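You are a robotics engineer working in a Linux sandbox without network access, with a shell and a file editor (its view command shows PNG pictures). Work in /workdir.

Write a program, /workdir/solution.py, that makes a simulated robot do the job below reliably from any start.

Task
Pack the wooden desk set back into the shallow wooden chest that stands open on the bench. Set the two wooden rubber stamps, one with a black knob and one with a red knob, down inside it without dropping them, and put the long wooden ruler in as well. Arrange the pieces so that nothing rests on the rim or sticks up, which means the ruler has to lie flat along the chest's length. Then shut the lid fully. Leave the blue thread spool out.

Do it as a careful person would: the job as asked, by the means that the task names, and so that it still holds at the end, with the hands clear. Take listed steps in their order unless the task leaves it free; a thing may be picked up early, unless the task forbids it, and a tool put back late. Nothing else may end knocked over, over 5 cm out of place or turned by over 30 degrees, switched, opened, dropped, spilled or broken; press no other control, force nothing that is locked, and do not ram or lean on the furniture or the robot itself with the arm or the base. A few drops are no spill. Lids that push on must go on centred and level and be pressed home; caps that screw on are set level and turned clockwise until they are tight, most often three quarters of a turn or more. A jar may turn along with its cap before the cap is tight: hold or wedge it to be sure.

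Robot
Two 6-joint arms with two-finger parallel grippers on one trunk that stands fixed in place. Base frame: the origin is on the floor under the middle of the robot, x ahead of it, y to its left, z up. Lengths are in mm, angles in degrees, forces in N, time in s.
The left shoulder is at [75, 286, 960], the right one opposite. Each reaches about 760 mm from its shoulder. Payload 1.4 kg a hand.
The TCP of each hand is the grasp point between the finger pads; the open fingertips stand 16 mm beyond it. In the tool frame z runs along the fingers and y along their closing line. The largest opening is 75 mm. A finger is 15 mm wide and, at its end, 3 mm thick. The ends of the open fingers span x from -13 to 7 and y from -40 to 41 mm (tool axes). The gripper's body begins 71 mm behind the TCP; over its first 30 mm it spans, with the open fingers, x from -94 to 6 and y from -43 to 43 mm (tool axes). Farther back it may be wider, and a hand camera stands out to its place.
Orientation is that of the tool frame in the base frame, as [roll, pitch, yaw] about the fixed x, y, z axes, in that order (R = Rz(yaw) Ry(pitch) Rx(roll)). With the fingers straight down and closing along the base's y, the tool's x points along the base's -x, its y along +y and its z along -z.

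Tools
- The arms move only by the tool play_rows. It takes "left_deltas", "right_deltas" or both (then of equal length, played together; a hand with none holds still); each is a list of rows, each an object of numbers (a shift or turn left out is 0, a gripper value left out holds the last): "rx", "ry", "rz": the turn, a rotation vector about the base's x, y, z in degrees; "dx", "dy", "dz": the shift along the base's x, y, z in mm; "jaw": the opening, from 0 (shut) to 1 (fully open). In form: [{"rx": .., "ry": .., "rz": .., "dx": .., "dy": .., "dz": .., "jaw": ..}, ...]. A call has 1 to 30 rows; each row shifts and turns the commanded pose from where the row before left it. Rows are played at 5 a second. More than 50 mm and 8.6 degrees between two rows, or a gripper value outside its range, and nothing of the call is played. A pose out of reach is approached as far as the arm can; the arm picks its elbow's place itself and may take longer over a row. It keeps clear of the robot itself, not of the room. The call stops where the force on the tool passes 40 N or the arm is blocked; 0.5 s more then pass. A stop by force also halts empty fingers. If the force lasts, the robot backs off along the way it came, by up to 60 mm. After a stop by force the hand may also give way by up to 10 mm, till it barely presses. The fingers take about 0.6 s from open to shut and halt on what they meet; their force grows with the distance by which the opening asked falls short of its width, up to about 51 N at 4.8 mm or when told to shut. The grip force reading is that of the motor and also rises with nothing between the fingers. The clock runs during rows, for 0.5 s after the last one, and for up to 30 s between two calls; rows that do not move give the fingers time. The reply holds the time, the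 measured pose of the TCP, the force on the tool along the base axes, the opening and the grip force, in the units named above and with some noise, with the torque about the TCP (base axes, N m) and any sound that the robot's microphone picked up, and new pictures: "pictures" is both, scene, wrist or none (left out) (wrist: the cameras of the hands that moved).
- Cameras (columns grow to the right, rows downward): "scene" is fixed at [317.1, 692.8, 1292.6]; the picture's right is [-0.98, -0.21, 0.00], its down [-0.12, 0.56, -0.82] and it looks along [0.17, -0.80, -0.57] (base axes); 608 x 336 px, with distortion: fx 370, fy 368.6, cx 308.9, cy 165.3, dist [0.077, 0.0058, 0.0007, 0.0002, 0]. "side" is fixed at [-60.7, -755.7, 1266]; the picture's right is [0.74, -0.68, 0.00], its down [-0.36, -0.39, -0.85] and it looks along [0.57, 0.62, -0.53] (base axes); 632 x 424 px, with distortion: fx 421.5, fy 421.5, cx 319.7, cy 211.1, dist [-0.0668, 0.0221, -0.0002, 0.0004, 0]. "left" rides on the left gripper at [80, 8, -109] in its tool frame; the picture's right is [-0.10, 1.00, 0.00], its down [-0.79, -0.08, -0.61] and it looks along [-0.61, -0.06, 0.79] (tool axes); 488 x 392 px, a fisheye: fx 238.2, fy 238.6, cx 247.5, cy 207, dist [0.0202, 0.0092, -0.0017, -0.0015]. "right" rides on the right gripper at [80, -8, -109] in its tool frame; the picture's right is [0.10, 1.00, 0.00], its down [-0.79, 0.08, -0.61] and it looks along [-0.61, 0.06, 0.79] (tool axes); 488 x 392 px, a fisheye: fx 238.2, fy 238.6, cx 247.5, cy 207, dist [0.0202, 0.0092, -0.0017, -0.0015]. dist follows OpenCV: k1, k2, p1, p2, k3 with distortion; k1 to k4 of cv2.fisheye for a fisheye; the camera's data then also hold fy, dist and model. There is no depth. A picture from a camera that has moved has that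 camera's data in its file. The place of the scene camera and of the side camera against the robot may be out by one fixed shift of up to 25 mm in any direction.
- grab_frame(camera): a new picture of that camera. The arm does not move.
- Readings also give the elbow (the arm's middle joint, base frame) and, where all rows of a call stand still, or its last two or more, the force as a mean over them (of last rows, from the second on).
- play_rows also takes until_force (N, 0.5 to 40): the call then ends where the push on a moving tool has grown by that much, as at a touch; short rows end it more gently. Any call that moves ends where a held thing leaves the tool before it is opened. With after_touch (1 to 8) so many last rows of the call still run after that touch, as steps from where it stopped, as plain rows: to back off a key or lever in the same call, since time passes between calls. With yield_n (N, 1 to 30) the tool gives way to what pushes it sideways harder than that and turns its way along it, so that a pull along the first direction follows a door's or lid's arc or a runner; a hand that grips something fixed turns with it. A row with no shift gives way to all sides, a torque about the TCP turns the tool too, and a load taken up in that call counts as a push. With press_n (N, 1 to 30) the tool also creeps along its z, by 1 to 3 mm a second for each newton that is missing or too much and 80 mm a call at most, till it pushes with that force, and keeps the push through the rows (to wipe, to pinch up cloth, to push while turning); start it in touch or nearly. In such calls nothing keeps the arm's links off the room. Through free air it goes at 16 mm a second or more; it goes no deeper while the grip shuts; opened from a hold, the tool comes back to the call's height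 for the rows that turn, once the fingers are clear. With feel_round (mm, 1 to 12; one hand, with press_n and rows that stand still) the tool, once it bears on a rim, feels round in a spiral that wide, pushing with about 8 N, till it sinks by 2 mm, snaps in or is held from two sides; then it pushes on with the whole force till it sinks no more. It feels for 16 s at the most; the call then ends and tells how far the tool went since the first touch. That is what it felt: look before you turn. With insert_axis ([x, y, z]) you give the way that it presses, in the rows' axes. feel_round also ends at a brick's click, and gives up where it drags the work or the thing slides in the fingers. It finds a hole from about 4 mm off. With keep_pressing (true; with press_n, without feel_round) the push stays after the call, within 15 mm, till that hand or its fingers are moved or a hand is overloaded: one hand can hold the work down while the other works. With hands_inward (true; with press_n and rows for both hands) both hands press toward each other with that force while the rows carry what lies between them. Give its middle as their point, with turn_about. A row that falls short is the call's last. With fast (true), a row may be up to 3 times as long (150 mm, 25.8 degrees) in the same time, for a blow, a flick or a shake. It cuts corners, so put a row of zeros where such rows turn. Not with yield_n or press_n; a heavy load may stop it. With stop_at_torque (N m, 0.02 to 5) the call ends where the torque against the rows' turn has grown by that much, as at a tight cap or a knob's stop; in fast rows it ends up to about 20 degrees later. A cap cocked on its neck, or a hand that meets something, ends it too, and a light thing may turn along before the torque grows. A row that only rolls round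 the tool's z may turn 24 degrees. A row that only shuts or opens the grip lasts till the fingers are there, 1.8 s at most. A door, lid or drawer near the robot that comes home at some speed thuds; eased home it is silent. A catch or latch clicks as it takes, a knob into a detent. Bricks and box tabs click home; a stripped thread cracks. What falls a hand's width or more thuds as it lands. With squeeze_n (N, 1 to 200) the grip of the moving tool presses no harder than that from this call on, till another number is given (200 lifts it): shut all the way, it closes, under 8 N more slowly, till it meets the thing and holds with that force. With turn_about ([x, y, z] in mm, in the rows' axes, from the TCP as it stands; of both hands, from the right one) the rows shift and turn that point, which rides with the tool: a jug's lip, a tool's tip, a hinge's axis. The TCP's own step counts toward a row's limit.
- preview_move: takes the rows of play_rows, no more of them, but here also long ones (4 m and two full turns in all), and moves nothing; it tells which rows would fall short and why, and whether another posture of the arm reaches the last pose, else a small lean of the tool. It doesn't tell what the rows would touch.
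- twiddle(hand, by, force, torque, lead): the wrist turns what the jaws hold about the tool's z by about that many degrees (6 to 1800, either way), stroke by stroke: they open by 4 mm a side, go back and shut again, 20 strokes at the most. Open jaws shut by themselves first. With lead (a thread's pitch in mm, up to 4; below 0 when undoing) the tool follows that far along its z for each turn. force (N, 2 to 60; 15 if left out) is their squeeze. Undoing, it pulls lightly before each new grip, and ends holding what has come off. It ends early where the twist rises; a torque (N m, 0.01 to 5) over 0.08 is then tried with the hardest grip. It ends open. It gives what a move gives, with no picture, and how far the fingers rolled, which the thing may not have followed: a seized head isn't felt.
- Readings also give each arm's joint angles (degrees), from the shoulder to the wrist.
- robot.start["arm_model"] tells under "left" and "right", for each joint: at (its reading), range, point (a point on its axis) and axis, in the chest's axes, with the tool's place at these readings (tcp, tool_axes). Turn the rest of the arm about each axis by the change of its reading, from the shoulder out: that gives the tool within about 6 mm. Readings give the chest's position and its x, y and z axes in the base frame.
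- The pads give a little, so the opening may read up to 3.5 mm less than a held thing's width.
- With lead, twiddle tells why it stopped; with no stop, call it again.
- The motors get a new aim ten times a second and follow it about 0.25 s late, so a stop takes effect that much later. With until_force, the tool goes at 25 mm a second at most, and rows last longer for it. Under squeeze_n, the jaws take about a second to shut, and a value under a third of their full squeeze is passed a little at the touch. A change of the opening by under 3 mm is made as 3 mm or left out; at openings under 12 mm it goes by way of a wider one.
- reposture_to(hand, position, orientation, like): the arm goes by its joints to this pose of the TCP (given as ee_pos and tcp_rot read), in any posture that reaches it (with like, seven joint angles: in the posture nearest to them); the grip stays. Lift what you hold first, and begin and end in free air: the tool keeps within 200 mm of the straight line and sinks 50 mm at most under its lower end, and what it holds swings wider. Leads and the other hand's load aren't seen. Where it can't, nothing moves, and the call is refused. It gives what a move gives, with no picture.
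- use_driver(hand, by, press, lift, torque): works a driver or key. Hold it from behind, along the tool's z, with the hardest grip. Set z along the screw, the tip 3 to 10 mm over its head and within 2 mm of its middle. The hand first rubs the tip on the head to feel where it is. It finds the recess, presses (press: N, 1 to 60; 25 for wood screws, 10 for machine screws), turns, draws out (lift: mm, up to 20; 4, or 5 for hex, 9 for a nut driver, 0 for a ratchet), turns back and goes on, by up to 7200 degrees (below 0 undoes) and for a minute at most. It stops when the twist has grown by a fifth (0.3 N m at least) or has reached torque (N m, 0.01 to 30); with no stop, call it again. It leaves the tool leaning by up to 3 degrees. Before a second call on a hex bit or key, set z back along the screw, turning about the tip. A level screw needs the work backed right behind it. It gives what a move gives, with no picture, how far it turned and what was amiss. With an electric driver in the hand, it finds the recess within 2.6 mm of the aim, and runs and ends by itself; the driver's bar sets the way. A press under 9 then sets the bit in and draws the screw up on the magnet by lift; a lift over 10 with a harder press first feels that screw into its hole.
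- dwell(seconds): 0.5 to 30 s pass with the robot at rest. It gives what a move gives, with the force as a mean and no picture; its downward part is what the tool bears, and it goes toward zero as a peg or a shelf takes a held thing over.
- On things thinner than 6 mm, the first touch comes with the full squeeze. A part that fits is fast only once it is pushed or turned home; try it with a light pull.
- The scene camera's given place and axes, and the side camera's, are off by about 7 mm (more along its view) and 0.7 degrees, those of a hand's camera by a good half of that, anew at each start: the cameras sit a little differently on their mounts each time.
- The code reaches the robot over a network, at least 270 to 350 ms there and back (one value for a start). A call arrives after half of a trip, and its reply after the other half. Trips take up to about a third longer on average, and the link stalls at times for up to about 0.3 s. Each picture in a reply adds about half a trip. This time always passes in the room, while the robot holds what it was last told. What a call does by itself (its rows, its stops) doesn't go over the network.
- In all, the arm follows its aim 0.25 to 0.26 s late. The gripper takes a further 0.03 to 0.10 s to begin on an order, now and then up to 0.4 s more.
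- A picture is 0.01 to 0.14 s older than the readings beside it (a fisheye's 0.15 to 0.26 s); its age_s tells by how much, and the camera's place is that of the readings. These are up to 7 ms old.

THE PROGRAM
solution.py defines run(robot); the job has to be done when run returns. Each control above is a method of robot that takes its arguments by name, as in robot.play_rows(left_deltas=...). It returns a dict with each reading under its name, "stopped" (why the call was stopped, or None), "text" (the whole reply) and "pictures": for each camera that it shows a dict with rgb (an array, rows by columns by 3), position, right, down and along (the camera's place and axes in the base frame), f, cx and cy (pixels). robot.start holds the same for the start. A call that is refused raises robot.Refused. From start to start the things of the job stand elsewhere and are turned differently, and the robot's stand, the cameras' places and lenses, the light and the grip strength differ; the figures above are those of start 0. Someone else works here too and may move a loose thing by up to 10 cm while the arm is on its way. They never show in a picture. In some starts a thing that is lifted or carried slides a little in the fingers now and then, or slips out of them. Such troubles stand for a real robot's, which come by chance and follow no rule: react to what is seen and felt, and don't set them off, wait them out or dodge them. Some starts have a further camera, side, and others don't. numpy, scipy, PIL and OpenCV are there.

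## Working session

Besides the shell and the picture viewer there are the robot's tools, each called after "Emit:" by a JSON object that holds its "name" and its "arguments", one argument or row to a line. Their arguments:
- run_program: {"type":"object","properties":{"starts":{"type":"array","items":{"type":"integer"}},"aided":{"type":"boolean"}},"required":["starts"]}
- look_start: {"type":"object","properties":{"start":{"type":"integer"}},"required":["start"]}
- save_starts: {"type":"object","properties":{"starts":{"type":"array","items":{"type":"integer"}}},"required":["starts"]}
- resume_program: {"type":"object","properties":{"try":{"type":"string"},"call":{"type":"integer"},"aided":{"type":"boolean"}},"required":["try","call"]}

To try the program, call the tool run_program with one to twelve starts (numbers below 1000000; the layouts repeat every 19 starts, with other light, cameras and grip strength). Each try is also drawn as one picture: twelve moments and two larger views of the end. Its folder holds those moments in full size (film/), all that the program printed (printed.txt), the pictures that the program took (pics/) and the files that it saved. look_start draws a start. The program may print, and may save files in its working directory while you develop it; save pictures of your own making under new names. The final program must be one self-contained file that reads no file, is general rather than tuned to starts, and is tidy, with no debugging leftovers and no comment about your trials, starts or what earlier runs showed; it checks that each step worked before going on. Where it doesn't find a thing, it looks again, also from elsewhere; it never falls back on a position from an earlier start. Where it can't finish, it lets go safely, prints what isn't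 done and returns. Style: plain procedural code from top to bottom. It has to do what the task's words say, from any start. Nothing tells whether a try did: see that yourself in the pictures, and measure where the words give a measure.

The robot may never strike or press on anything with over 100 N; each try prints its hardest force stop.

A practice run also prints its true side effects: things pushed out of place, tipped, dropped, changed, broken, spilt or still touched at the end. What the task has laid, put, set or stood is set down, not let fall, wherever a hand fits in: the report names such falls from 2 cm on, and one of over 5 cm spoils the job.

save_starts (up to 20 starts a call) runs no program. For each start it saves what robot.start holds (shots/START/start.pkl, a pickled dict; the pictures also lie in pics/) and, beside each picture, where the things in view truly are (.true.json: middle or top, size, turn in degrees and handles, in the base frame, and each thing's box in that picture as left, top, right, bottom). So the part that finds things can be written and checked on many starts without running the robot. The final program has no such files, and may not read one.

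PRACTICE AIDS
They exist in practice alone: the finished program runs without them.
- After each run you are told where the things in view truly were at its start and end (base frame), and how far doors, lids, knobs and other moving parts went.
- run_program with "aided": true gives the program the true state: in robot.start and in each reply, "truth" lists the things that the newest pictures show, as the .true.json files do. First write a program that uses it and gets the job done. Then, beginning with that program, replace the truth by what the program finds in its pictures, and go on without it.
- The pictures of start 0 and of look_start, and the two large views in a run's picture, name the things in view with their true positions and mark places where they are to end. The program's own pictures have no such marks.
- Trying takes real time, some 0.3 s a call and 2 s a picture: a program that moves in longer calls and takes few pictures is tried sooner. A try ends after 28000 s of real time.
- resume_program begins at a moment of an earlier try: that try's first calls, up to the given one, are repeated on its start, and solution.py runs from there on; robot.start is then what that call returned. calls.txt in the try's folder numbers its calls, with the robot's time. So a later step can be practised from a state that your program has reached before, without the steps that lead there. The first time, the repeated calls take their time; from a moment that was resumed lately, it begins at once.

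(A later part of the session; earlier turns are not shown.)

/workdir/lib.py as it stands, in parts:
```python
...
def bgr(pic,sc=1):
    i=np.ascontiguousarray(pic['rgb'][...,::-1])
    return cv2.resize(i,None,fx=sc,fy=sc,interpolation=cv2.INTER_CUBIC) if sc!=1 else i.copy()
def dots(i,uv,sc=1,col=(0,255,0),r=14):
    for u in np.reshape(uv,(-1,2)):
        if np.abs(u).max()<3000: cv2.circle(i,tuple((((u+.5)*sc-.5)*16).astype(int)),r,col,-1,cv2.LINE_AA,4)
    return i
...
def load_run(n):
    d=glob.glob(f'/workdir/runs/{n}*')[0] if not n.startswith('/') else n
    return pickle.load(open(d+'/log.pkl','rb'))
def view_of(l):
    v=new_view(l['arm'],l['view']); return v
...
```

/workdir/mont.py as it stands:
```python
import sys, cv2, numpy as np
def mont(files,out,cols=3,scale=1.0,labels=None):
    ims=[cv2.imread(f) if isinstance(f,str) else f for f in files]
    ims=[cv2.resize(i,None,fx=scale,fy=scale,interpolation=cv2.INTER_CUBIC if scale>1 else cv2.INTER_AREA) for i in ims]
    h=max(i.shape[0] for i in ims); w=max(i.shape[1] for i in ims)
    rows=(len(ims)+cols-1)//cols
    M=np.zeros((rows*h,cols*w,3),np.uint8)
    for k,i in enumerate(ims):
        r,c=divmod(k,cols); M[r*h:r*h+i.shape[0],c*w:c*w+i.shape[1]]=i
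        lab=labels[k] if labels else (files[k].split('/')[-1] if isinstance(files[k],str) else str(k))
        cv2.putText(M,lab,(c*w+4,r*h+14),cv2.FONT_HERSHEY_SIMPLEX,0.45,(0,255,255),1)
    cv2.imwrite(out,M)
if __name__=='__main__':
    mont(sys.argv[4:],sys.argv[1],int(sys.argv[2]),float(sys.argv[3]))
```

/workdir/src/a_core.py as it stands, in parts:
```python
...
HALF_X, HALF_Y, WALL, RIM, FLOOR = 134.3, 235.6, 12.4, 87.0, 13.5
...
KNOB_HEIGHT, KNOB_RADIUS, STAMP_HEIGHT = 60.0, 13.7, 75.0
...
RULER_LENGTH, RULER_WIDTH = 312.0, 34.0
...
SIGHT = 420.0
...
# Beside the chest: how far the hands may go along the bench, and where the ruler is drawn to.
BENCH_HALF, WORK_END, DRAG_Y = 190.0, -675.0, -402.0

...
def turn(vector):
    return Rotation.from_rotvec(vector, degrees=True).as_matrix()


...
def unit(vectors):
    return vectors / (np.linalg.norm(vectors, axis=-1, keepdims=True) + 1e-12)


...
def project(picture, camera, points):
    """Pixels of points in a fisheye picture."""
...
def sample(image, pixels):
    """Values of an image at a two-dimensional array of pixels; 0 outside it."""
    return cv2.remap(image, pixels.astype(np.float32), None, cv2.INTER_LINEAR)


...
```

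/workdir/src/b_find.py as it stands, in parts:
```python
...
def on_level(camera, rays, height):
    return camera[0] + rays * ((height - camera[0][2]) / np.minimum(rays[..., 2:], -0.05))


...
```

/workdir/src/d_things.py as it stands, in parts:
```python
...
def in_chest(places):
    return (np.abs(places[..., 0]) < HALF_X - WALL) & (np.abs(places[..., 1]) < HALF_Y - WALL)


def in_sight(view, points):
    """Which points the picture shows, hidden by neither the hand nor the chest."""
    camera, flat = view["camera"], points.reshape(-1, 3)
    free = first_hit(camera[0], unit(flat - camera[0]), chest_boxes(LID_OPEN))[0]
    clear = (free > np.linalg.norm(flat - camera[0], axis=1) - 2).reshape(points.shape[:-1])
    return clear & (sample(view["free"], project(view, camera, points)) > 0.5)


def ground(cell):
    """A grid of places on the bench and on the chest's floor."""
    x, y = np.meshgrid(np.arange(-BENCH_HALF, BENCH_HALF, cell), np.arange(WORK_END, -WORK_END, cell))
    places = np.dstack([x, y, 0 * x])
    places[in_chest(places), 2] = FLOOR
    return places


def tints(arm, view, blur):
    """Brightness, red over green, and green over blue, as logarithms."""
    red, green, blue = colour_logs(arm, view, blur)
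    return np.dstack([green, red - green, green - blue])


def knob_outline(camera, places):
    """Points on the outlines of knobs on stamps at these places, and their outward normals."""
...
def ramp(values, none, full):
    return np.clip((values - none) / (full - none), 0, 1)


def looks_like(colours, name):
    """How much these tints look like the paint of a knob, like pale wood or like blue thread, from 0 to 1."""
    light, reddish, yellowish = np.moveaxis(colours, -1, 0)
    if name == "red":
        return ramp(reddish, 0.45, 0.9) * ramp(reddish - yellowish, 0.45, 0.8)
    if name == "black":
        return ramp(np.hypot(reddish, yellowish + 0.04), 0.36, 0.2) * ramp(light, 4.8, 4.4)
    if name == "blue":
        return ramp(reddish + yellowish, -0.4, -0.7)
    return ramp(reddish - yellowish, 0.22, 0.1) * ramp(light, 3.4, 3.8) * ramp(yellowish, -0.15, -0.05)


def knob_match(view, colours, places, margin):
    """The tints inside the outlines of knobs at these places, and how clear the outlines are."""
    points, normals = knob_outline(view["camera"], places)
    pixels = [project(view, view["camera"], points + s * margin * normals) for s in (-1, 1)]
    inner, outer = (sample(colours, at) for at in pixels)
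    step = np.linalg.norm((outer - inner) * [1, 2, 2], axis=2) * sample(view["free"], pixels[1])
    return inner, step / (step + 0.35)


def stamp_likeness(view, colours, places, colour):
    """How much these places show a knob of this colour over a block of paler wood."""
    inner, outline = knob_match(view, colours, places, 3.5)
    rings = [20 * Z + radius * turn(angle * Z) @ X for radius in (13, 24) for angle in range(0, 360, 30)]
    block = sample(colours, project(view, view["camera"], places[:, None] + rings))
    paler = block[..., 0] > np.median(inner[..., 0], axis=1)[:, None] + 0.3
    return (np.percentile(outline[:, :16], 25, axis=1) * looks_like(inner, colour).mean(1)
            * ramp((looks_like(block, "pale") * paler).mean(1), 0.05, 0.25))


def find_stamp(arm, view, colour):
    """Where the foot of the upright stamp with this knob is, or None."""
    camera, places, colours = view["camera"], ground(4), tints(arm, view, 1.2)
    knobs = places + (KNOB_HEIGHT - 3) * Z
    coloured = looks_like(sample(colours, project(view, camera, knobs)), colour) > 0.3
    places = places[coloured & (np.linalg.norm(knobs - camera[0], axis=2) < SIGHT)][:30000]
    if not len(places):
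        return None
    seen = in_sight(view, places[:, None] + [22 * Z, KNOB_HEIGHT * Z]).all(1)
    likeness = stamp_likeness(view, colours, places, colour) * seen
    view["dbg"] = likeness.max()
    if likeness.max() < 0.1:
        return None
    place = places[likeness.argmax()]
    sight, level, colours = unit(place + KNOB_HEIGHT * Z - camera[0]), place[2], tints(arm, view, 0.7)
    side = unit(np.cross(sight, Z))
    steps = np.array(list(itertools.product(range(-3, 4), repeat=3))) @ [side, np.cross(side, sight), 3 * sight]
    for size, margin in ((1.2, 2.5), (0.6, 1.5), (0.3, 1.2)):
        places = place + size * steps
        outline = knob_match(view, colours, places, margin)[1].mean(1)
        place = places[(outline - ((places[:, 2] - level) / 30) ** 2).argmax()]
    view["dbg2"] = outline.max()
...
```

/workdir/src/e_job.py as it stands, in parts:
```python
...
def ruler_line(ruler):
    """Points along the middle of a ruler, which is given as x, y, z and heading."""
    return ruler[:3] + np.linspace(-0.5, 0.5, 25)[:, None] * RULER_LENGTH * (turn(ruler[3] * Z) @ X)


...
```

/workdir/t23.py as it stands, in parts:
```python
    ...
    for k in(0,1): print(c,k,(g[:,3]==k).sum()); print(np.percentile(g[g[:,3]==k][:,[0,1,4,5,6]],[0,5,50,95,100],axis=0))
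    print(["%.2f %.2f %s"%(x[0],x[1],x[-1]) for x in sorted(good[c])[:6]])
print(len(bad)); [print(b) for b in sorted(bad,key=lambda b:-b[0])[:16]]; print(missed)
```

View /workdir/v/m.png

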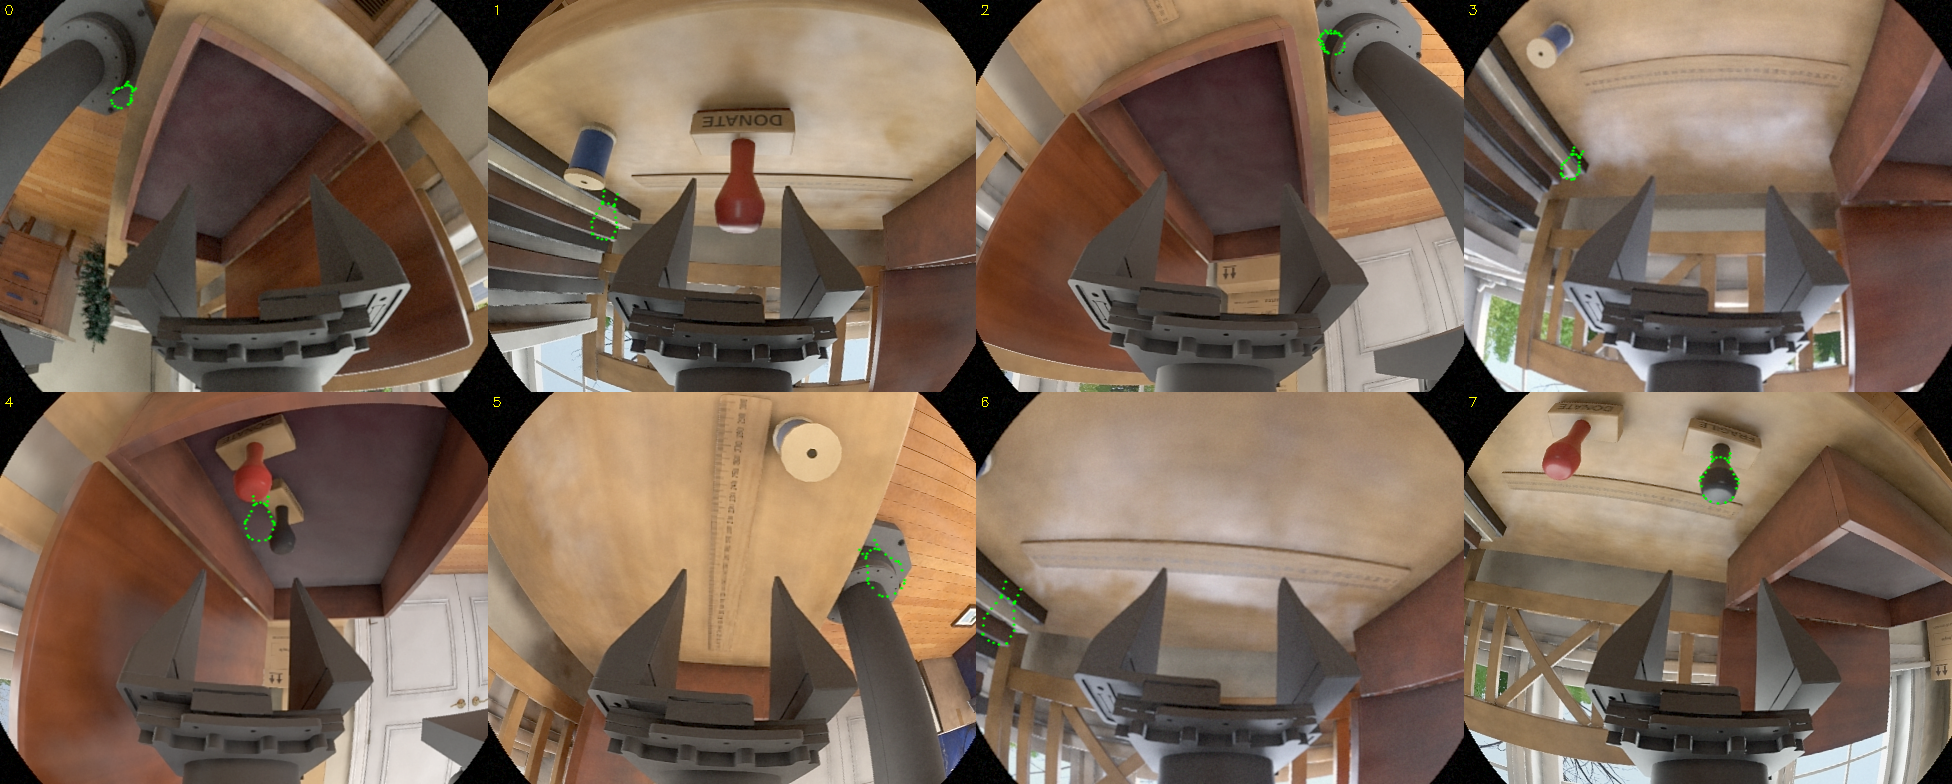

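```bash
cd /workdir && python3 - <<'E'
s=open('/workdir/src/d_things.py').read()
i=s.index('def knob_match')
s=s[:i]+'''def knob_match(view, colours, places, margin):
    """The tints inside the outlines of knobs at these places, and how clear each bit of outline is."""
    points, normals = knob_outline(view["camera"], places)
    pixels = [project(view, view["camera"], points + s * margin * normals) for s in (-1, 1)]
    inner, outer = (sample(colours, at) for at in pixels)
    step = np.linalg.norm((outer - inner) * [1, 2, 2], axis=2) * sample(view["free"], pixels[1])
    return inner, step / (step + 0.35)


def stamp_likeness(view, colours, places, colour, margin):
    """How much these places show a knob of this colour, clear all round, over a block of paler wood."""
    inner, outline = knob_match(view, colours, places, margin)
    rings = [20 * Z + radius * turn(angle * Z) @ X for radius in (13, 24) for angle in range(0, 360, 30)]
    block = sample(colours, project(view, view["camera"], places[:, None] + rings))
    paler = block[..., 0] > np.median(inner[..., 0], axis=1)[:, None] + 0.3
    return (np.percentile(outline[:, :16], 25, axis=1) * ramp(looks_like(inner, colour).mean(1), 0, 0.6)
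            * ramp((looks_like(block, "pale") * paler).mean(1), 0.05, 0.25))


def fit_knob(view, colours, place):
    """Moves a stamp's place till the knob's outline fits the picture."""
    sight, level = unit(place + KNOB_HEIGHT * Z - view["camera"][0]), place[2]
    side = unit(np.cross(sight, Z))
    steps = np.array(list(itertools.product(range(-3, 4), repeat=3))) @ [side, np.cross(side, sight), 3 * sight]
    for size, margin in ((1.2, 2.5), (0.6, 1.5), (0.3, 1.2)):
        places = place + size * steps
        outline = knob_match(view, colours, places, margin)[1].mean(1)
        place = places[(outline - ((places[:, 2] - level) / 30) ** 2).argmax()]
    return place


def find_stamp(arm, view, colour):
    """Where the foot of the upright stamp with this knob is, or None."""
    camera, places, smooth, sharp = view["camera"], ground(4), tints(arm, view, 1.2), tints(arm, view, 0.7)
    knobs = places + (KNOB_HEIGHT - 3) * Z
    coloured = looks_like(sample(smooth, project(view, camera, knobs)), colour) > 0.3
    places = places[coloured & (np.linalg.norm(knobs - camera[0], axis=2) < SIGHT)][:30000]
    if not len(places):
        return None
    seen = in_sight(view, places[:, None] + [22 * Z, KNOB_HEIGHT * Z]).all(1)
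    likeness, fits = stamp_likeness(view, smooth, places, colour, 3.5) * seen, []
    while likeness.max() > 0.15 and len(fits) < 6:
        place = places[likeness.argmax()]
        fits.append(fit_knob(view, sharp, place))
        likeness[np.linalg.norm(places - place, axis=1) < 15] = 0
    if not fits:
        return None
    fits = np.array(fits)
    likeness = stamp_likeness(view, sharp, fits, colour, 1.5)
    points, normals = knob_outline(camera, fits)
    inside = knob_match(view, sharp, fits, 1.5)[1].mean(1)
    a,b=(sample(sharp, project(view, camera, points - m * normals)) for m in (2,5))
    st=np.linalg.norm((a-b)*[1,2,2],axis=2); st=(st/(st+.35)).mean(1)
    k=(likeness*(inside-st)).argmax()
    view["dbg"], view["dbg2"] = likeness[k], (inside-st)[k]
    return fits[k]
'''
open('/workdir/src/d_things.py','w').write(s)
E
sed -i 's/key=lambda b:-b\[0\]/key=lambda b:-b[0]*b[1]/; s/sorted(good\[c\])/sorted(good[c],key=lambda x:x[0]*x[1])/' t23.py; python3 t23.py
```

```text
black 0 36
[[ 0.25  0.21 -4.83 -5.69 -0.92]
 [ 0.33  0.22 -4.27 -4.93 -0.63]
 [ 0.59  0.31 -1.18 -2.19  1.51]
 [ 0.68  0.37  0.42 -0.61  2.58]
 [ 0.7   0.38  8.33  0.53  2.66]]
black 1 60
[[  0.16   0.06 -13.8   -8.39  -3.32]
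 [  0.36   0.07  -5.76  -4.32  -1.29]
 [  0.47   0.17   0.22   0.48   0.72]
 [  0.6    0.28   4.61   5.26   2.66]
 [  0.66   0.33  10.89  13.66   3.43]]
['0.16 0.14 012_start7 24 lay_ru black in1 d135', '0.43 0.06 012_start0 15 set_st black in1 d228', '0.45 0.06 008_start4 14 lay_ru black in1 d218', '0.47 0.07 012_start12 20 lay_ru black in1 d220', '0.47 0.07 010_start4 22 pack_r black in1 d248', '0.44 0.08 012_start12 22 pack_r black in1 d251']
red 0 66
[[  0.15   0.13  -6.25 -21.16  -1.95]
 [  0.17   0.19  -2.3  -11.52  -1.31]
 [  0.49   0.34   0.02  -2.86   1.3 ]
 [  0.75   0.4    8.43  -0.01   2.11]
 [  0.78   0.42  12.17   0.52   2.52]]
red 1 42
[[ 0.   -0.14 -4.85 -7.13 -2.49]
 [ 0.45  0.16 -2.48 -4.42 -0.48]
 [ 0.69  0.28  0.44 -0.44  1.38]
 [ 0.75  0.35  3.    2.94  2.77]
 [ 0.81  0.4   9.13 10.39  3.06]]
['0.00 -0.14 012_start0 28 lay_ru red in1 d341', '0.15 0.15 010_start1 12 pick_s red in0 d412', '0.17 0.16 012_start2 13 pick_s red in0 d392', '0.22 0.13 010_start1 13 pick_s red in0 d391', '0.15 0.19 012_start2 12 pick_s red in0 d409', '0.16 0.30 008_start4 6 pick_s red in0 d187']
125
(0.61, 0.3, '012_start12 9 pick_s red in0 d202', 1, array([ -87, -464,   -2]))
(0.55, 0.21, '008_start4 8 pick_s black in1 d453', 0, array([ -77, -557,    5]))
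(0.38, 0.25, '012_start7 20 pack_r black in1 d467', 0, array([-162, -490,    0]))
(0.44, 0.19, '012_start2 19 pick_s black in1 d604', 0, array([ -74, -582,    4]))
(0.39, 0.2, '010_start4 13 pick_s black in1 d457', 0, array([   0, -614,    1]))
(0.35, 0.21, '008_start4 11 look_a black in1 d459', 0, array([-106, -543,    0]))
(0.33, 0.22, '012_start6 17 look_a black in1 d439', 0, array([-105, -543,    0]))
(0.34, 0.21, '012_start7 13 pick_s black in1 d387', 0, array([   6, -617,    1]))
(0.37, 0.17, '008_start4 7 pick_s black in1 d456', 0, array([   3, -613,    0]))
(0.36, 0.17, '012_start0 22 look_a black in1 d399', 1, array([-108, -542,    0]))
(0.3, 0.19, '010_start4 17 look_a black in1 d457', 0, array([-107, -543,    0]))
(0.31, 0.18, '010_start1 14 pick_s red in0 d385', 0, array([ -96, -479,    1]))
(0.27, 0.2, '012_start5 4 look_a black in0 d275', 0, array([-178, -141,    0]))
(0.38, 0.14, '012_start0 14 pick_s black in1 d383', 0, array([   8, -618,    0]))
(0.37, 0.14, '012_start7 21 hover_ black in1 d460', 0, array([-165, -525,   -2]))
(0.49, 0.1, '010_start4 14 pick_s black in1 d454', 0, array([ -23, -600,    0]))
['008_start4 4 set_st red in0 d304', '008_start4 15 lay_ru red in1 d126', '010_start4 10 set_st red in0 d302', '010_start4 21 lay_ru red in1 d127', '012_start12 10 set_st red in0 d309']
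```

```bash
cd /workdir && python3 - <<'E'
s=open('/workdir/src/d_things.py').read()
i=s.index('def knob_match')
s=s[:i]+'''def outline_steps(view, colours, places, margin):
    """How clearly the colour changes at each bit of the outlines of knobs at these places, from 0 to 1."""
    points, normals = knob_outline(view["camera"], places)
    inner, outer = (project(view, view["camera"], points + s * margin * normals) for s in (-1, 1))
    step = np.linalg.norm((sample(colours, outer) - sample(colours, inner)) * [1, 2, 2], axis=2)
    return step / (step + 0.35) * sample(view["free"], outer)


def stamp_likeness(view, colours, places, colour):
    """How much these places show a knob of this colour, clear all round, on a block of paler wood."""
    def seen(offsets):
        return sample(colours, project(view, view["camera"], places[:, None] + offsets))

    knob = seen([height * Z for height in (24, 32, 40, 48, 56)]
                + [52 * Z + 7 * turn(angle * Z) @ X for angle in range(0, 360, 90)])
    spokes = np.array([radius * turn(angle * Z) @ X for radius in (12.5, 27) for angle in range(0, 180, 15)])
    sides = [seen(20 * Z + s * spokes) for s in (-1, 1)]
    light = np.median(knob[..., 0], axis=1)[:, None]
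    block = np.minimum(*(looks_like(side, "pale") * ramp(side[..., 0] - light, 0.2, 0.6) for side in sides))
    closed = np.percentile(outline_steps(view, colours, places, 3.5)[:, :16], 25, axis=1)
    return closed * looks_like(knob, colour).mean(1) ** 2 * np.sort(block, axis=1)[:, -3:].mean(1)


def fit_knob(view, colours, place):
    """A stamp's place moved till the knob's outline fits the picture, and how well it then fits."""
    sight, level = unit(place + KNOB_HEIGHT * Z - view["camera"][0]), place[2]
    side = unit(np.cross(sight, Z))
    steps = np.array(list(itertools.product(range(-3, 4), repeat=3))) @ [side, np.cross(side, sight), 3 * sight]
    for size, margin in ((1.5, 2.5), (0.6, 1.5), (0.3, 1.2)):
        places = place + size * steps
        fit = outline_steps(view, colours, places, margin).mean(1) - ((places[:, 2] - level) / 30) ** 2
        place = places[fit.argmax()]
    return place, fit.max()


def find_stamp(arm, view, colour):
    """Where the foot of the upright stamp with this knob is, or None."""
    camera, places, colours = view["camera"], ground(3), tints(arm, view, 1.0)
    knobs = places + 50 * Z
    coloured = looks_like(sample(colours, project(view, camera, knobs)), colour) > 0.3
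    places = places[coloured & (np.linalg.norm(knobs - camera[0], axis=2) < SIGHT)][:30000]
    if not len(places):
        return None
    seen = in_sight(view, places[:, None] + [22 * Z, KNOB_HEIGHT * Z]).all(1)
    likeness = stamp_likeness(view, colours, places, colour) * seen
    if likeness.max() < 0.1:
        return None
    place, fit = fit_knob(view, tints(arm, view, 0.7), places[likeness.argmax()])
    view["dbg"], view["dbg2"] = likeness.max(), fit
    return place
'''
open('/workdir/src/d_things.py','w').write(s)
E
python3 t23.py
```

```text
black 0 36
[[ 0.4   0.53 -4.99 -5.64 -1.14]
 [ 0.47  0.55 -4.74 -4.91 -0.12]
 [ 0.68  0.64 -1.46 -2.32  1.67]
 [ 0.75  0.73  0.35 -0.76  2.42]
 [ 0.76  0.75  0.73 -0.39  2.8 ]]
black 1 60
[[  0.24   0.4  -13.8   -7.47  -3.39]
 [  0.33   0.47  -5.27  -4.63  -1.47]
 [  0.48   0.54   0.13   0.23   0.54]
 [  0.68   0.66   2.85   4.9    2.55]
 [  0.7    0.73   4.36  13.17   3.21]]
['0.24 0.40 012_start7 24 lay_ru black in1 d135', '0.33 0.46 012_start0 15 set_st black in1 d228', '0.33 0.49 012_start5 22 pack_r black in1 d250', '0.35 0.48 012_start0 22 look_a black in1 d399', '0.37 0.46 012_start7 17 look_a black in1 d391', '0.37 0.50 012_start7 11 pack_s black in1 d179']
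red 0 67
[[  0.16   0.59  -4.22 -18.63  -3.24]
 [  0.3    0.6   -3.32 -10.68  -1.62]
 [  0.72   0.72  -0.44  -2.47   1.29]
 [  0.83   0.78   2.05   0.16   2.21]
 [  0.86   0.8    3.2    0.61   2.64]]
red 1 41
[[ 0.2   0.58 -3.48 -6.28 -2.9 ]
 [ 0.42  0.59 -2.71 -3.83 -0.23]
 [ 0.59  0.65  0.21 -0.33  1.65]
 [ 0.78  0.78  2.89  2.35  2.82]
 [ 0.83  0.8   5.43  3.41  3.45]]
['0.16 0.61 010_start1 12 pick_s red in0 d412', '0.20 0.71 010_start1 24 pick_s red in1 d136', '0.28 0.66 012_start2 12 pick_s red in0 d409', '0.26 0.78 008_start4 8 pick_s red in0 d137', '0.27 0.80 010_start4 9 pick_s red in0 d154', '0.33 0.72 008_start4 6 pick_s red in0 d187']
81
(0.58, 0.6, '012_start2 14 pick_s red in0 d386', 1, array([ -96, -471,    1]))
(0.35, 0.55, '010_start1 14 pick_s red in0 d385', 0, array([ -96, -479,    1]))
(0.51, 0.37, '012_start7 4 look_a black in0 d266', 0, array([-175, -231,    0]))
(0.47, 0.39, '012_start6 1 look_a black in0 d683', 0, array([-186,  241,    0]))
(0.45, 0.4, '012_start12 1 look_a black in0 d676', 0, array([-184,  151,    0]))
(0.5, 0.36, '012_start7 21 hover_ black in1 d460', 0, array([-161, -506,    3]))
(0.4, 0.41, '012_start5 1 look_a black in0 d679', 0, array([-181,  197,    0]))
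(0.38, 0.41, '012_start0 26 hover_ black in1 d453', 0, array([-159, -507,    0]))
(0.41, 0.38, '012_start6 4 look_a black in0 d276', 0, array([-181, -204,    0]))
(0.35, 0.43, '010_start4 17 look_a black in1 d457', 0, array([  36, -165,   13]))
(0.39, 0.37, '012_start5 4 look_a black in0 d275', 0, array([-176, -236,    0]))
(0.29, 0.44, '012_start2 30 pack_r black in1 d527', 0, array([  61, -616,    0]))
(0.27, 0.47, '012_start0 18 pick_s black in1 d240', 1, array([ -43, -122,   14]))
(0.29, 0.43, '010_start4 1 look_a black in0 d674', 0, array([-184,  146,    0]))
(0.36, 0.34, '012_start12 4 look_a black in0 d273', 0, array([-175, -264,    0]))
(0.24, 0.47, '012_start2 24 pick_s black in1 d260', 0, array([-122, -433,    0]))
['008_start4 4 set_st red in0 d304', '008_start4 15 lay_ru red in1 d126', '010_start4 10 set_st red in0 d302', '010_start4 21 lay_ru red in1 d127', '012_start12 10 set_st red in0 d309']
```

```bash
cd /workdir && python3 - <<'E'
s=open('/workdir/src/d_things.py').read()
i=s.index('def find_stamp')
s=s[:i]+'''def find_stamp(arm, view, colour):
    """Where the foot of the upright stamp with this knob is, or None."""
    camera, places, colours = view["camera"], ground(3), tints(arm, view, 1.0)
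    knobs = places + 50 * Z
    coloured = looks_like(sample(colours, project(view, camera, knobs)), colour) > 0.3
    places = places[coloured & (np.linalg.norm(knobs - camera[0], axis=2) < SIGHT)][:30000]
    if not len(places):
        return None
    seen = in_sight(view, places[:, None] + [22 * Z, KNOB_HEIGHT * Z]).all(1)
    likeness = stamp_likeness(view, colours, places, colour) * seen
    place, fit = fit_knob(view, tints(arm, view, 0.7), places[likeness.argmax()])
    view["dbg"], view["dbg2"] = likeness.max(), fit
    return place if fit > 0.45 and likeness.max() > (0.3 if colour == "black" else 0.15) else None


def find_spool(arm, view):
    """Where the blue spool stands on the bench, or None."""
    places = ground(3)
    middles = places + 22 * Z
    blue = looks_like(sample(tints(arm, view, 1.0), project(view, view["camera"], middles)), "blue")
    blue *= in_sight(view, middles) & ~in_chest(places) & (np.linalg.norm(middles - view["camera"][0], axis=2) < SIGHT)
    share = cv2.GaussianBlur(blue, (0, 0), 4)
    view["dbg"] = share.max()
    return places.reshape(-1, 3)[share.argmax()] if share.max() > 0.2 else None


def ruler_signs(strips, cell, inside):
    """For each row of a map that runs along a ruler: how much it looks like the ruler's middle.

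    In the chest the ruler is a pale band. On the bench it shows by its dark scale and row of numbers.
    """
    def beside(values, offset):
        return np.roll(values, -round(offset / cell), 0)

    values, known = cv2.blur(strips, (round(12 / cell), 1)).transpose(2, 0, 1)
    if inside:
        band = np.minimum.reduce([beside(values, offset) for offset in (-13, 0, 13)])
        signs = [band - (beside(values, -21) + beside(values, 21)) / 2 - 0.3]
    else:
        dark = np.clip(np.minimum(beside(values, -5), beside(values, 5)) - values, -0.03, 0.12) / 0.12
        signs = [np.minimum(beside(dark, 2.3 * s), beside(dark, 15 * s) + 0.15) + beside(dark, 15 * s) / 4
                 + beside(dark, -17 * s) / 4 - 0.25 for s in (-1, 1)]
    clear = np.minimum.reduce([beside(known, offset) for offset in (-15, 0, 15)]) > 0.9
    return [sign * clear for sign in signs]


def scan_for_ruler(arm, view, middle, reach, cell, headings):
    """The best fitting ruler within reach of a place, and its score."""
    steps = np.arange(-reach, reach + cell / 2, cell)
    grid = np.dstack([*np.meshgrid(steps, steps), np.zeros((len(steps), len(steps)))])
    points, inside = middle + 3 * Z + grid, middle[2] > 0
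    colours = sample(tints(arm, view, 0.6), project(view, view["camera"], points))
    rays = points - view["camera"][0]
    known = in_sight(view, points) & (in_chest(points) == inside) & (np.abs(points[..., 0]) < BENCH_HALF)
    known &= (np.linalg.norm(rays, axis=2) < SIGHT + 60) & (unit(rays)[..., 2] < -0.35)
    pale = looks_like(colours, "pale")
    if not inside:
        known &= (points[..., 1] > WORK_END) & (cv2.blur(pale, (5, 5)) > 0.7) & (colours[..., 0] > 4.1)
    flat = np.dstack([pale if inside else colours[..., 0], known]).astype(np.float32)
    best = (0.0, None)
    for heading in headings:
        spin = cv2.getRotationMatrix2D((len(steps) / 2 - 0.5,) * 2, heading, 1)
        for signs in ruler_signs(cv2.warpAffine(flat, spin, flat.shape[:2]), cell, inside):
            score = cv2.blur(signs, (round((RULER_LENGTH - 6) / cell) | 1, 1), borderType=cv2.BORDER_CONSTANT)
            score -= np.abs(steps) / 20000
            if score.max() > best[0]:
                offset = grid.reshape(-1, 3)[score.argmax()]
                best = (score.max(), np.r_[middle + turn(heading * Z) @ offset, heading])
    return best


def find_ruler(arm, view, before=None):
    """The flat lying ruler's middle and heading, or None. An end out of sight is taken to be as before."""
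    ahead = on_level(view["camera"], unit(view["camera"][1][:, 2] - Z), 0)
    levels = ([0, ahead[1], 0], [0, 0, FLOOR])
    score, ruler = max((scan_for_ruler(arm, view, np.array(middle, float), 330, 2.0, range(0, 180, 2))
                        for middle in levels), key=lambda result: result[0])
    if ruler is None:
        return None
    along = turn(ruler[3] * Z) @ X
    middle = ruler[:3] if before is None else ruler[:3] + np.clip((before - ruler)[:3] @ along, -40, 40) * along
    score, ruler = scan_for_ruler(arm, view, middle, 210, 1.0, ruler[3] + np.arange(-2, 2.1, 0.33))
    view["dbg"] = score
    return ruler
'''
open('/workdir/src/d_things.py','w').write(s)
s=open('/workdir/src/a_core.py').read()
s=s.replace('BENCH_HALF, WORK_END, DRAG_Y = 190.0,','BENCH_HALF, WORK_END, DRAG_Y = 165.0,')
open('/workdir/src/a_core.py','w').write(s)
E
cat > t26.py <<'E'
from lib import *
runs=sys.argv[1:] or ['012_start0','012_start2','012_start6']
for r in runs:
  for i,l in enumerate(load_run(r)['looks']):
    if l['caller'] not in('look_at','hover_over_ruler','pack_ruler','pack_stamp') or i<4: continue
    v=view_of(l); t=l['truth']['ruler']; tp=np.r_[t['p'][:2],FLOOR if t['foot']>5 else 0,t['yaw']%180]
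    t0=time.time(); v['dbg']=0; p=find_ruler(l['arm'],v,tp); dt=time.time()-t0; sc=v['dbg']
    s=find_spool(l['arm'],v)
    print('%-11s %2d %-8s'%(r,i,l['caller'][:8]),'%.2f'%sc,None if p is None else p-tp,'%.1fs'%dt,'spool %.2f'%v['dbg'],None if s is None else s-[-100,-565,0])
E
python3 t26.py
```

```text
012_start0   4 look_at  0.02 [17. -7.  0. -0.] 1.0s spool 0.00 None
012_start0   5 look_at  0.13 [19. -4.  0. -0.] 0.7s spool 0.00 None
012_start0   6 look_at  1.02 [-0. -3.  0. -0.] 0.7s spool 0.00 None
012_start0  11 pack_sta 0.03 [-63.2 220.5  13.5 -78.3] 0.8s spool 0.00 None
012_start0  16 pack_sta 0.13 [ 2.  0.  0. -0.] 0.8s spool 0.00 None
012_start0  21 pack_sta 0.07 [-44.4 596.1  13.5  45.6] 0.7s spool 0.00 None
012_start0  22 look_at  1.02 [-0. -3.  0. -0.] 0.7s spool 0.00 None
012_start0  23 hover_ov 1.09 [-0. -4.  0. -0.] 0.6s spool 0.00 None
012_start0  24 hover_ov 0.72 [-1. -5.  0. -0.] 0.7s spool 0.00 None
012_start0  25 pack_rul 1.14 [ 0.9 -0.   0.   0.3] 0.6s spool 0.22 [-5. 10. -0.]
012_start0  26 hover_ov 0.95 [-1.3 -3.   0.   0.3] 0.7s spool 0.00 None
012_start0  27 hover_ov 0.82 [-0.9 -0.8  0.   0.6] 0.8s spool 0.04 None
012_start0  30 pack_rul 0.64 [ 1.  1.  0. -0.] 0.8s spool 0.00 None
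012_start2   4 look_at  0.00 None 0.6s spool 0.00 None
012_start2   5 look_at  0.00 None 0.5s spool 0.00 None
012_start2   6 look_at  0.95 [-2. -7.  0. -0.] 0.7s spool 0.02 None
012_start2  11 pack_sta 0.04 [-39.7 174.   13.5   1. ] 0.8s spool 0.00 None
012_start2  16 pack_sta 0.01 [-70.3 444.3  13.5 -62. ] 0.8s spool 0.00 None
012_start2  21 pack_sta 0.06 [ -4.2 177.6  13.5  18.6] 0.7s spool 0.00 None
012_start2  26 pack_sta 0.04 [-95.9 593.5  13.5 -92. ] 0.7s spool 0.00 None
012_start2  27 look_at  0.87 [-0.7 14.4  0.   0.3] 0.8s spool 0.00 None
012_start2  28 hover_ov 0.65 [-1. -6.  0. -0.] 0.7s spool 0.00 None
012_start2  29 hover_ov 0.34 [-1.  -5.   0.   0.3] 0.7s spool 0.00 None
012_start2  30 pack_rul 1.00 [-0.4 -5.   0.   0.7] 0.7s spool 0.23 [-2. 10. -0.]
012_start2  31 hover_ov 0.96 [-0.6 -6.   0.   0.3] 0.7s spool 0.10 None
012_start2  32 hover_ov 0.63 [-0.7 -3.6  0.   0.3] 0.8s spool 0.41 [  7. -11.  -0.]
012_start2  35 pack_rul 0.38 [ 2.  0.  0. -1.] 0.9s spool 0.00 None
012_start6   4 look_at  0.04 [15.9 -4.4  0.  -0. ] 0.7s spool 0.00 None
012_start6   5 look_at  0.21 [ 3.  -1.   0.   0.6] 0.6s spool 0.00 None
012_start6   6 look_at  1.16 [ 1. -8.  0. -0.] 0.7s spool 0.01 None
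012_start6  11 pack_sta 0.02 [208.1 379.2  13.5 -71.7] 0.8s spool 0.00 None
012_start6  16 pack_sta 0.04 [181.6 457.   13.5  65.7] 0.7s spool 0.00 None
012_start6  17 look_at  1.09 [ 1. -7.  0. -0.] 0.8s spool 0.01 None
012_start6  18 hover_ov 0.82 [ 1.  -6.   0.  -0.3] 0.7s spool 0.02 None
012_start6  19 hover_ov 0.68 [  1.  -16.6   0.   -0. ] 0.8s spool 0.20 None
012_start6  22 pack_rul 0.70 [-0.  2.  0. -0.] 0.7s spool 0.00 None
```

```bash
cd /workdir && python3 - <<'E'
s=open('/workdir/src/d_things.py').read()
i=s.index('def find_spool'); j=s.index('def ruler_signs')
s=s[:i]+'''def find_spool(arm, view):
    """Where the spool stands on the bench, known by the blue thread on its near side, or None."""
    camera, places = view["camera"], ground(3)
    near = np.linalg.norm(places - camera[0], axis=2) < SIGHT
    places = places[near & in_sight(view, places + 22 * Z) & ~in_chest(places)][:30000]
    if not len(places):
        return None
    toward = unit((camera[0] - places) * [1, 1, 0])
    thread = np.stack([places + height * Z + 14 * toward @ turn(angle * Z)
                       for height in (7, 15, 23, 31, 37) for angle in (-50, -25, 0, 25, 50)], 1)
    blue = looks_like(sample(tints(arm, view, 0.7), project(view, camera, thread)), "blue").mean(1)
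    view["dbg"] = blue.max()
    return places[blue.argmax()] if blue.max() > 0.35 else None


'''+s[j:]
s=s.replace("ramp(reddish + yellowish, -0.4, -0.7)","ramp(reddish + yellowish, -0.15, -0.5)").replace("np.abs(steps) / 20000","np.abs(steps) * pull").replace("def scan_for_ruler(arm, view, middle, reach, cell, headings):","def scan_for_ruler(arm, view, middle, reach, cell, headings, pull=0.0):").replace("ruler[3] + np.arange(-2, 2.1, 0.33))","ruler[3] + np.arange(-2, 2.1, 0.33), 0.0005)")
open('/workdir/src/d_things.py','w').write(s)
E
python3 t26.py 012_start2 012_start6 012_start5 012_start7 012_start12 010_start1 | awk '$4>0.12 || /spool 0.[1-9]/'
```

```text
012_start2   6 look_at  0.94 [-2. -6.  0. -0.] 0.7s spool 0.34 None
012_start2  11 pack_sta 0.03 [-39.6 172.   13.5   1. ] 0.7s spool 0.19 None
012_start2  21 pack_sta 0.04 [ -3.6 175.7  13.5  18.6] 0.8s spool 0.14 None
012_start2  27 look_at  0.85 [-0.7 16.4  0.   0.3] 0.7s spool 0.24 None
012_start2  28 hover_ov 0.65 [-1. -5.  0. -0.] 0.7s spool 0.31 None
012_start2  29 hover_ov 0.34 [-1.  -4.   0.   0.3] 0.7s spool 0.04 None
012_start2  30 pack_rul 0.99 [-0.3 -4.   0.   0.7] 0.7s spool 0.71 [ 1.  1. -0.]
012_start2  31 hover_ov 0.93 [-0.8 -9.   0.   0.3] 0.7s spool 0.53 [-2. -5. -0.]
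012_start2  32 hover_ov 0.61 [-0.4 -1.6  0.   0.7] 0.6s spool 0.75 [-2. -2. -0.]
012_start2  35 pack_rul 0.38 [  3.  -84.    0.    0.6] 0.7s spool 0.00 None
012_start6   5 look_at  0.21 [3.  0.  0.  0.6] 0.7s spool 0.00 None
012_start6   6 look_at  1.16 [ 1. -8.  0. -0.] 0.7s spool 0.34 None
012_start6  17 look_at  1.09 [ 1. -6.  0. -0.] 0.6s spool 0.29 None
012_start6  18 hover_ov 0.82 [ 1.  -5.   0.  -0.3] 0.6s spool 0.38 [-2. -5. -0.]
012_start6  19 hover_ov 0.68 [  1.  -16.6   0.   -0. ] 0.7s spool 0.64 [-2. -2. -0.]
012_start6  22 pack_rul 0.70 [-0.  2.  0. -0.] 0.6s spool 0.00 None
012_start5   6 look_at  1.01 [-0. -9.  0. -0.] 0.7s spool 0.25 None
012_start5  17 look_at  1.00 [-0. -6.  0. -0.] 0.7s spool 0.23 None
012_start5  18 hover_ov 0.89 [ 1.  -6.   0.   0.3] 0.7s spool 0.31 None
012_start5  19 hover_ov 0.75 [ 1.  -5.5  0.   0.3] 0.7s spool 0.67 [-2. -5. -0.]
012_start5  22 pack_rul 0.70 [ 0.  2.  0. -0.] 0.7s spool 0.00 None
012_start7   6 look_at  1.13 [ 0.  -9.   0.   0.3] 0.7s spool 0.34 None
012_start7  17 look_at  1.10 [ 1. -5.  0. -0.] 0.7s spool 0.31 None
012_start7  18 hover_ov 0.91 [ 3. -8.  0. -0.] 0.7s spool 0.50 [ 1. -5. -0.]
012_start7  19 hover_ov 0.24 [22.1 20.3  0.  -0.4] 0.7s spool 0.80 [ 1. -8. -0.]
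012_start7  20 pack_rul 0.79 [ 18.  -23.    0.   -0.7] 0.7s spool 0.18 None
012_start7  21 hover_ov 0.98 [  0.3 -16.    0.   -0.7] 0.7s spool 0.10 None
012_start7  22 hover_ov 0.93 [ 1.7 -0.1  0.  -0.3] 0.7s spool 0.46 [ 1. -5. -0.]
012_start7  25 pack_rul 0.69 [ 1.  3.  0. -0.] 0.7s spool 0.00 None
012_start12  6 look_at  0.93 [-1. -3.  0. -0.] 0.7s spool 0.27 None
012_start12 17 look_at  0.82 [ 1.  -5.   0.  -0.3] 0.7s spool 0.26 None
012_start12 18 hover_ov 0.95 [  2.  -13.4   0.   -0. ] 0.7s spool 0.38 [ 4. -5. -0.]
012_start12 19 hover_ov 0.80 [  2.1 -62.2   0.   -0.3] 0.7s spool 0.65 [ 4. -5. -0.]
012_start12 22 pack_rul 0.70 [ 1.  0.  0. -0.] 0.7s spool 0.00 None
010_start1   6 look_at  1.04 [-0. -8.  0. -0.] 0.9s spool 0.24 None
010_start1  27 look_at  0.90 [1.  0.  0.  0.3] 0.7s spool 0.23 None
010_start1  28 hover_ov 1.04 [-0. -7.  0. -0.] 0.7s spool 0.20 None
010_start1  29 hover_ov 0.63 [ 0.  -5.   0.   0.3] 0.8s spool 0.07 None
010_start1  30 pack_rul 1.06 [ 3.4 -2.9  0.  -0. ] 0.8s spool 0.21 None
010_start1  31 hover_ov 0.88 [ 0.6 -6.   0.  -0. ] 0.8s spool 0.67 [-2. -2. -0.]
010_start1  32 hover_ov 0.66 [ 2.3 -1.9  0.  -0. ] 0.7s spool 0.80 [-2. -2. -0.]
010_start1  35 pack_rul 0.54 [1.  0.  0.  0.3] 0.7s spool 0.00 None
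```

```bash
cd /workdir && grep -n "look#\(17\|18\|19\|20\|21\|22\) " runs/012_start7/trace.txt | cut -c1-200; grep -n -i "ruler" runs/012_start7/trace.txt | cut -c1-160; cat > t27.py <<'E'
from lib import *
ims=[]
for r,i in [('012_start7',18),('012_start7',19),('012_start7',20),('012_start7',21),('012_start2',35),('012_start12',19),('012_start2',27),('012_start6',19)]:
    l=load_run(r)['looks'][i]; v=view_of(l); t=l['truth']['ruler']; tp=np.r_[t['p'][:2],FLOOR if t['foot']>5 else 0,t['yaw']%180]
    p=find_ruler(l['arm'],v,tp); im=bgr(v); im=(255*(im/255)**.8).astype(np.uint8)
    for q,c in((tp,(255,0,0)),(p,(0,255,0))):
        n=turn(q[3]*Z)@Y
        for s in(-17,17): dots(im,project(v,v['camera'],ruler_line(q)[::2]+s*n+3*Z),col=c,r=18)
    ims.append(im)
mont(ims,'v/m.png',4)
E
python3 t27.py
```

```text
66:[61 104.4]   look#17 right [ -62.3 -395.8  211.9] q 0.73 inn [-0.4 -0.3  0.3] gap 55.9 bl(53,-162,12 y-30 t0) re(62,-74,12 y-48 t0) ru(0,-425,0 y-90 t0) lid 92.0
71:[65 112.5]   look#18 right [  -1.8 -487.    86.7] q 0.00 inn [0.4 0.1 0.1] gap 52.8 bl(53,-162,12 y-30 t0) re(62,-74,12 y-48 t0) ru(0,-425,0 y-90 t0) lid 92.0
73:[71 119.4]   look#19 right [   0.8 -487.8   30.9] q 0.00 inn [0.1 0.2 0.2] gap 52.8 bl(53,-162,12 y-30 t0) re(62,-74,12 y-48 t0) ru(-57,-435,0 y-92 t0) lid 92.0
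76:[74 124.2]   look#20 right [   4.4 -487.9  174.5] q 0.83 inn [-0.2  0.   0.1] gap 52.8 bl(53,-162,12 y-30 t0) re(62,-74,12 y-48 t0) ru(-57,-435,0 y-92 t0) lid 92.0
80:[79 131.0]   look#21 right [ -60.2 -499.1   86.2] q 0.81 inn [-1.3  0.4  0.3] gap 52.8 bl(53,-162,12 y-30 t0) re(62,-74,12 y-48 t0) ru(-57,-435,0 y-92 t0) lid 92.0
82:[83 136.0]   look#22 right [ -59.5 -496.6   28.2] q 0.00 inn [0. 0. 0.] gap 52.8 bl(53,-162,12 y-30 t0) re(62,-74,12 y-48 t0) ru(-57,-435,0 y-92 t0) lid 92.0
67:[61 104.4] search  ruler -> None 
68:[61 104.4] plan_ruler right  -> ([   0. -425.    0.   90.],60,10,0) at [ -62.3 -395.8  211.9] gap 55.9
74:[71 119.4] hover_over_ruler right   -> False at [   0.8 -487.8   30.9] gap 52.8
75:[71 119.4] pinch_ruler right  60 10 -> False at [   0.8 -487.8   30.9] gap 52.8
77:[74 124.2] plan_ruler right  -> ([ -57. -435.    0.   88.],60,10,0) at [   4.4 -487.9  174.5] gap 52.8
83:[83 136.0] hover_over_ruler right   -> True at [ -59.5 -496.6   28.2] gap 52.8
84:[86 140.7] pinch_ruler right  60 10 -> True at [ -53.5 -497.7   16.7] gap 32.9
91:[96 159.3] lay_ruler right 60 10 0 -> None at [ -56.7 -116.3   30.2] gap 44.0
```

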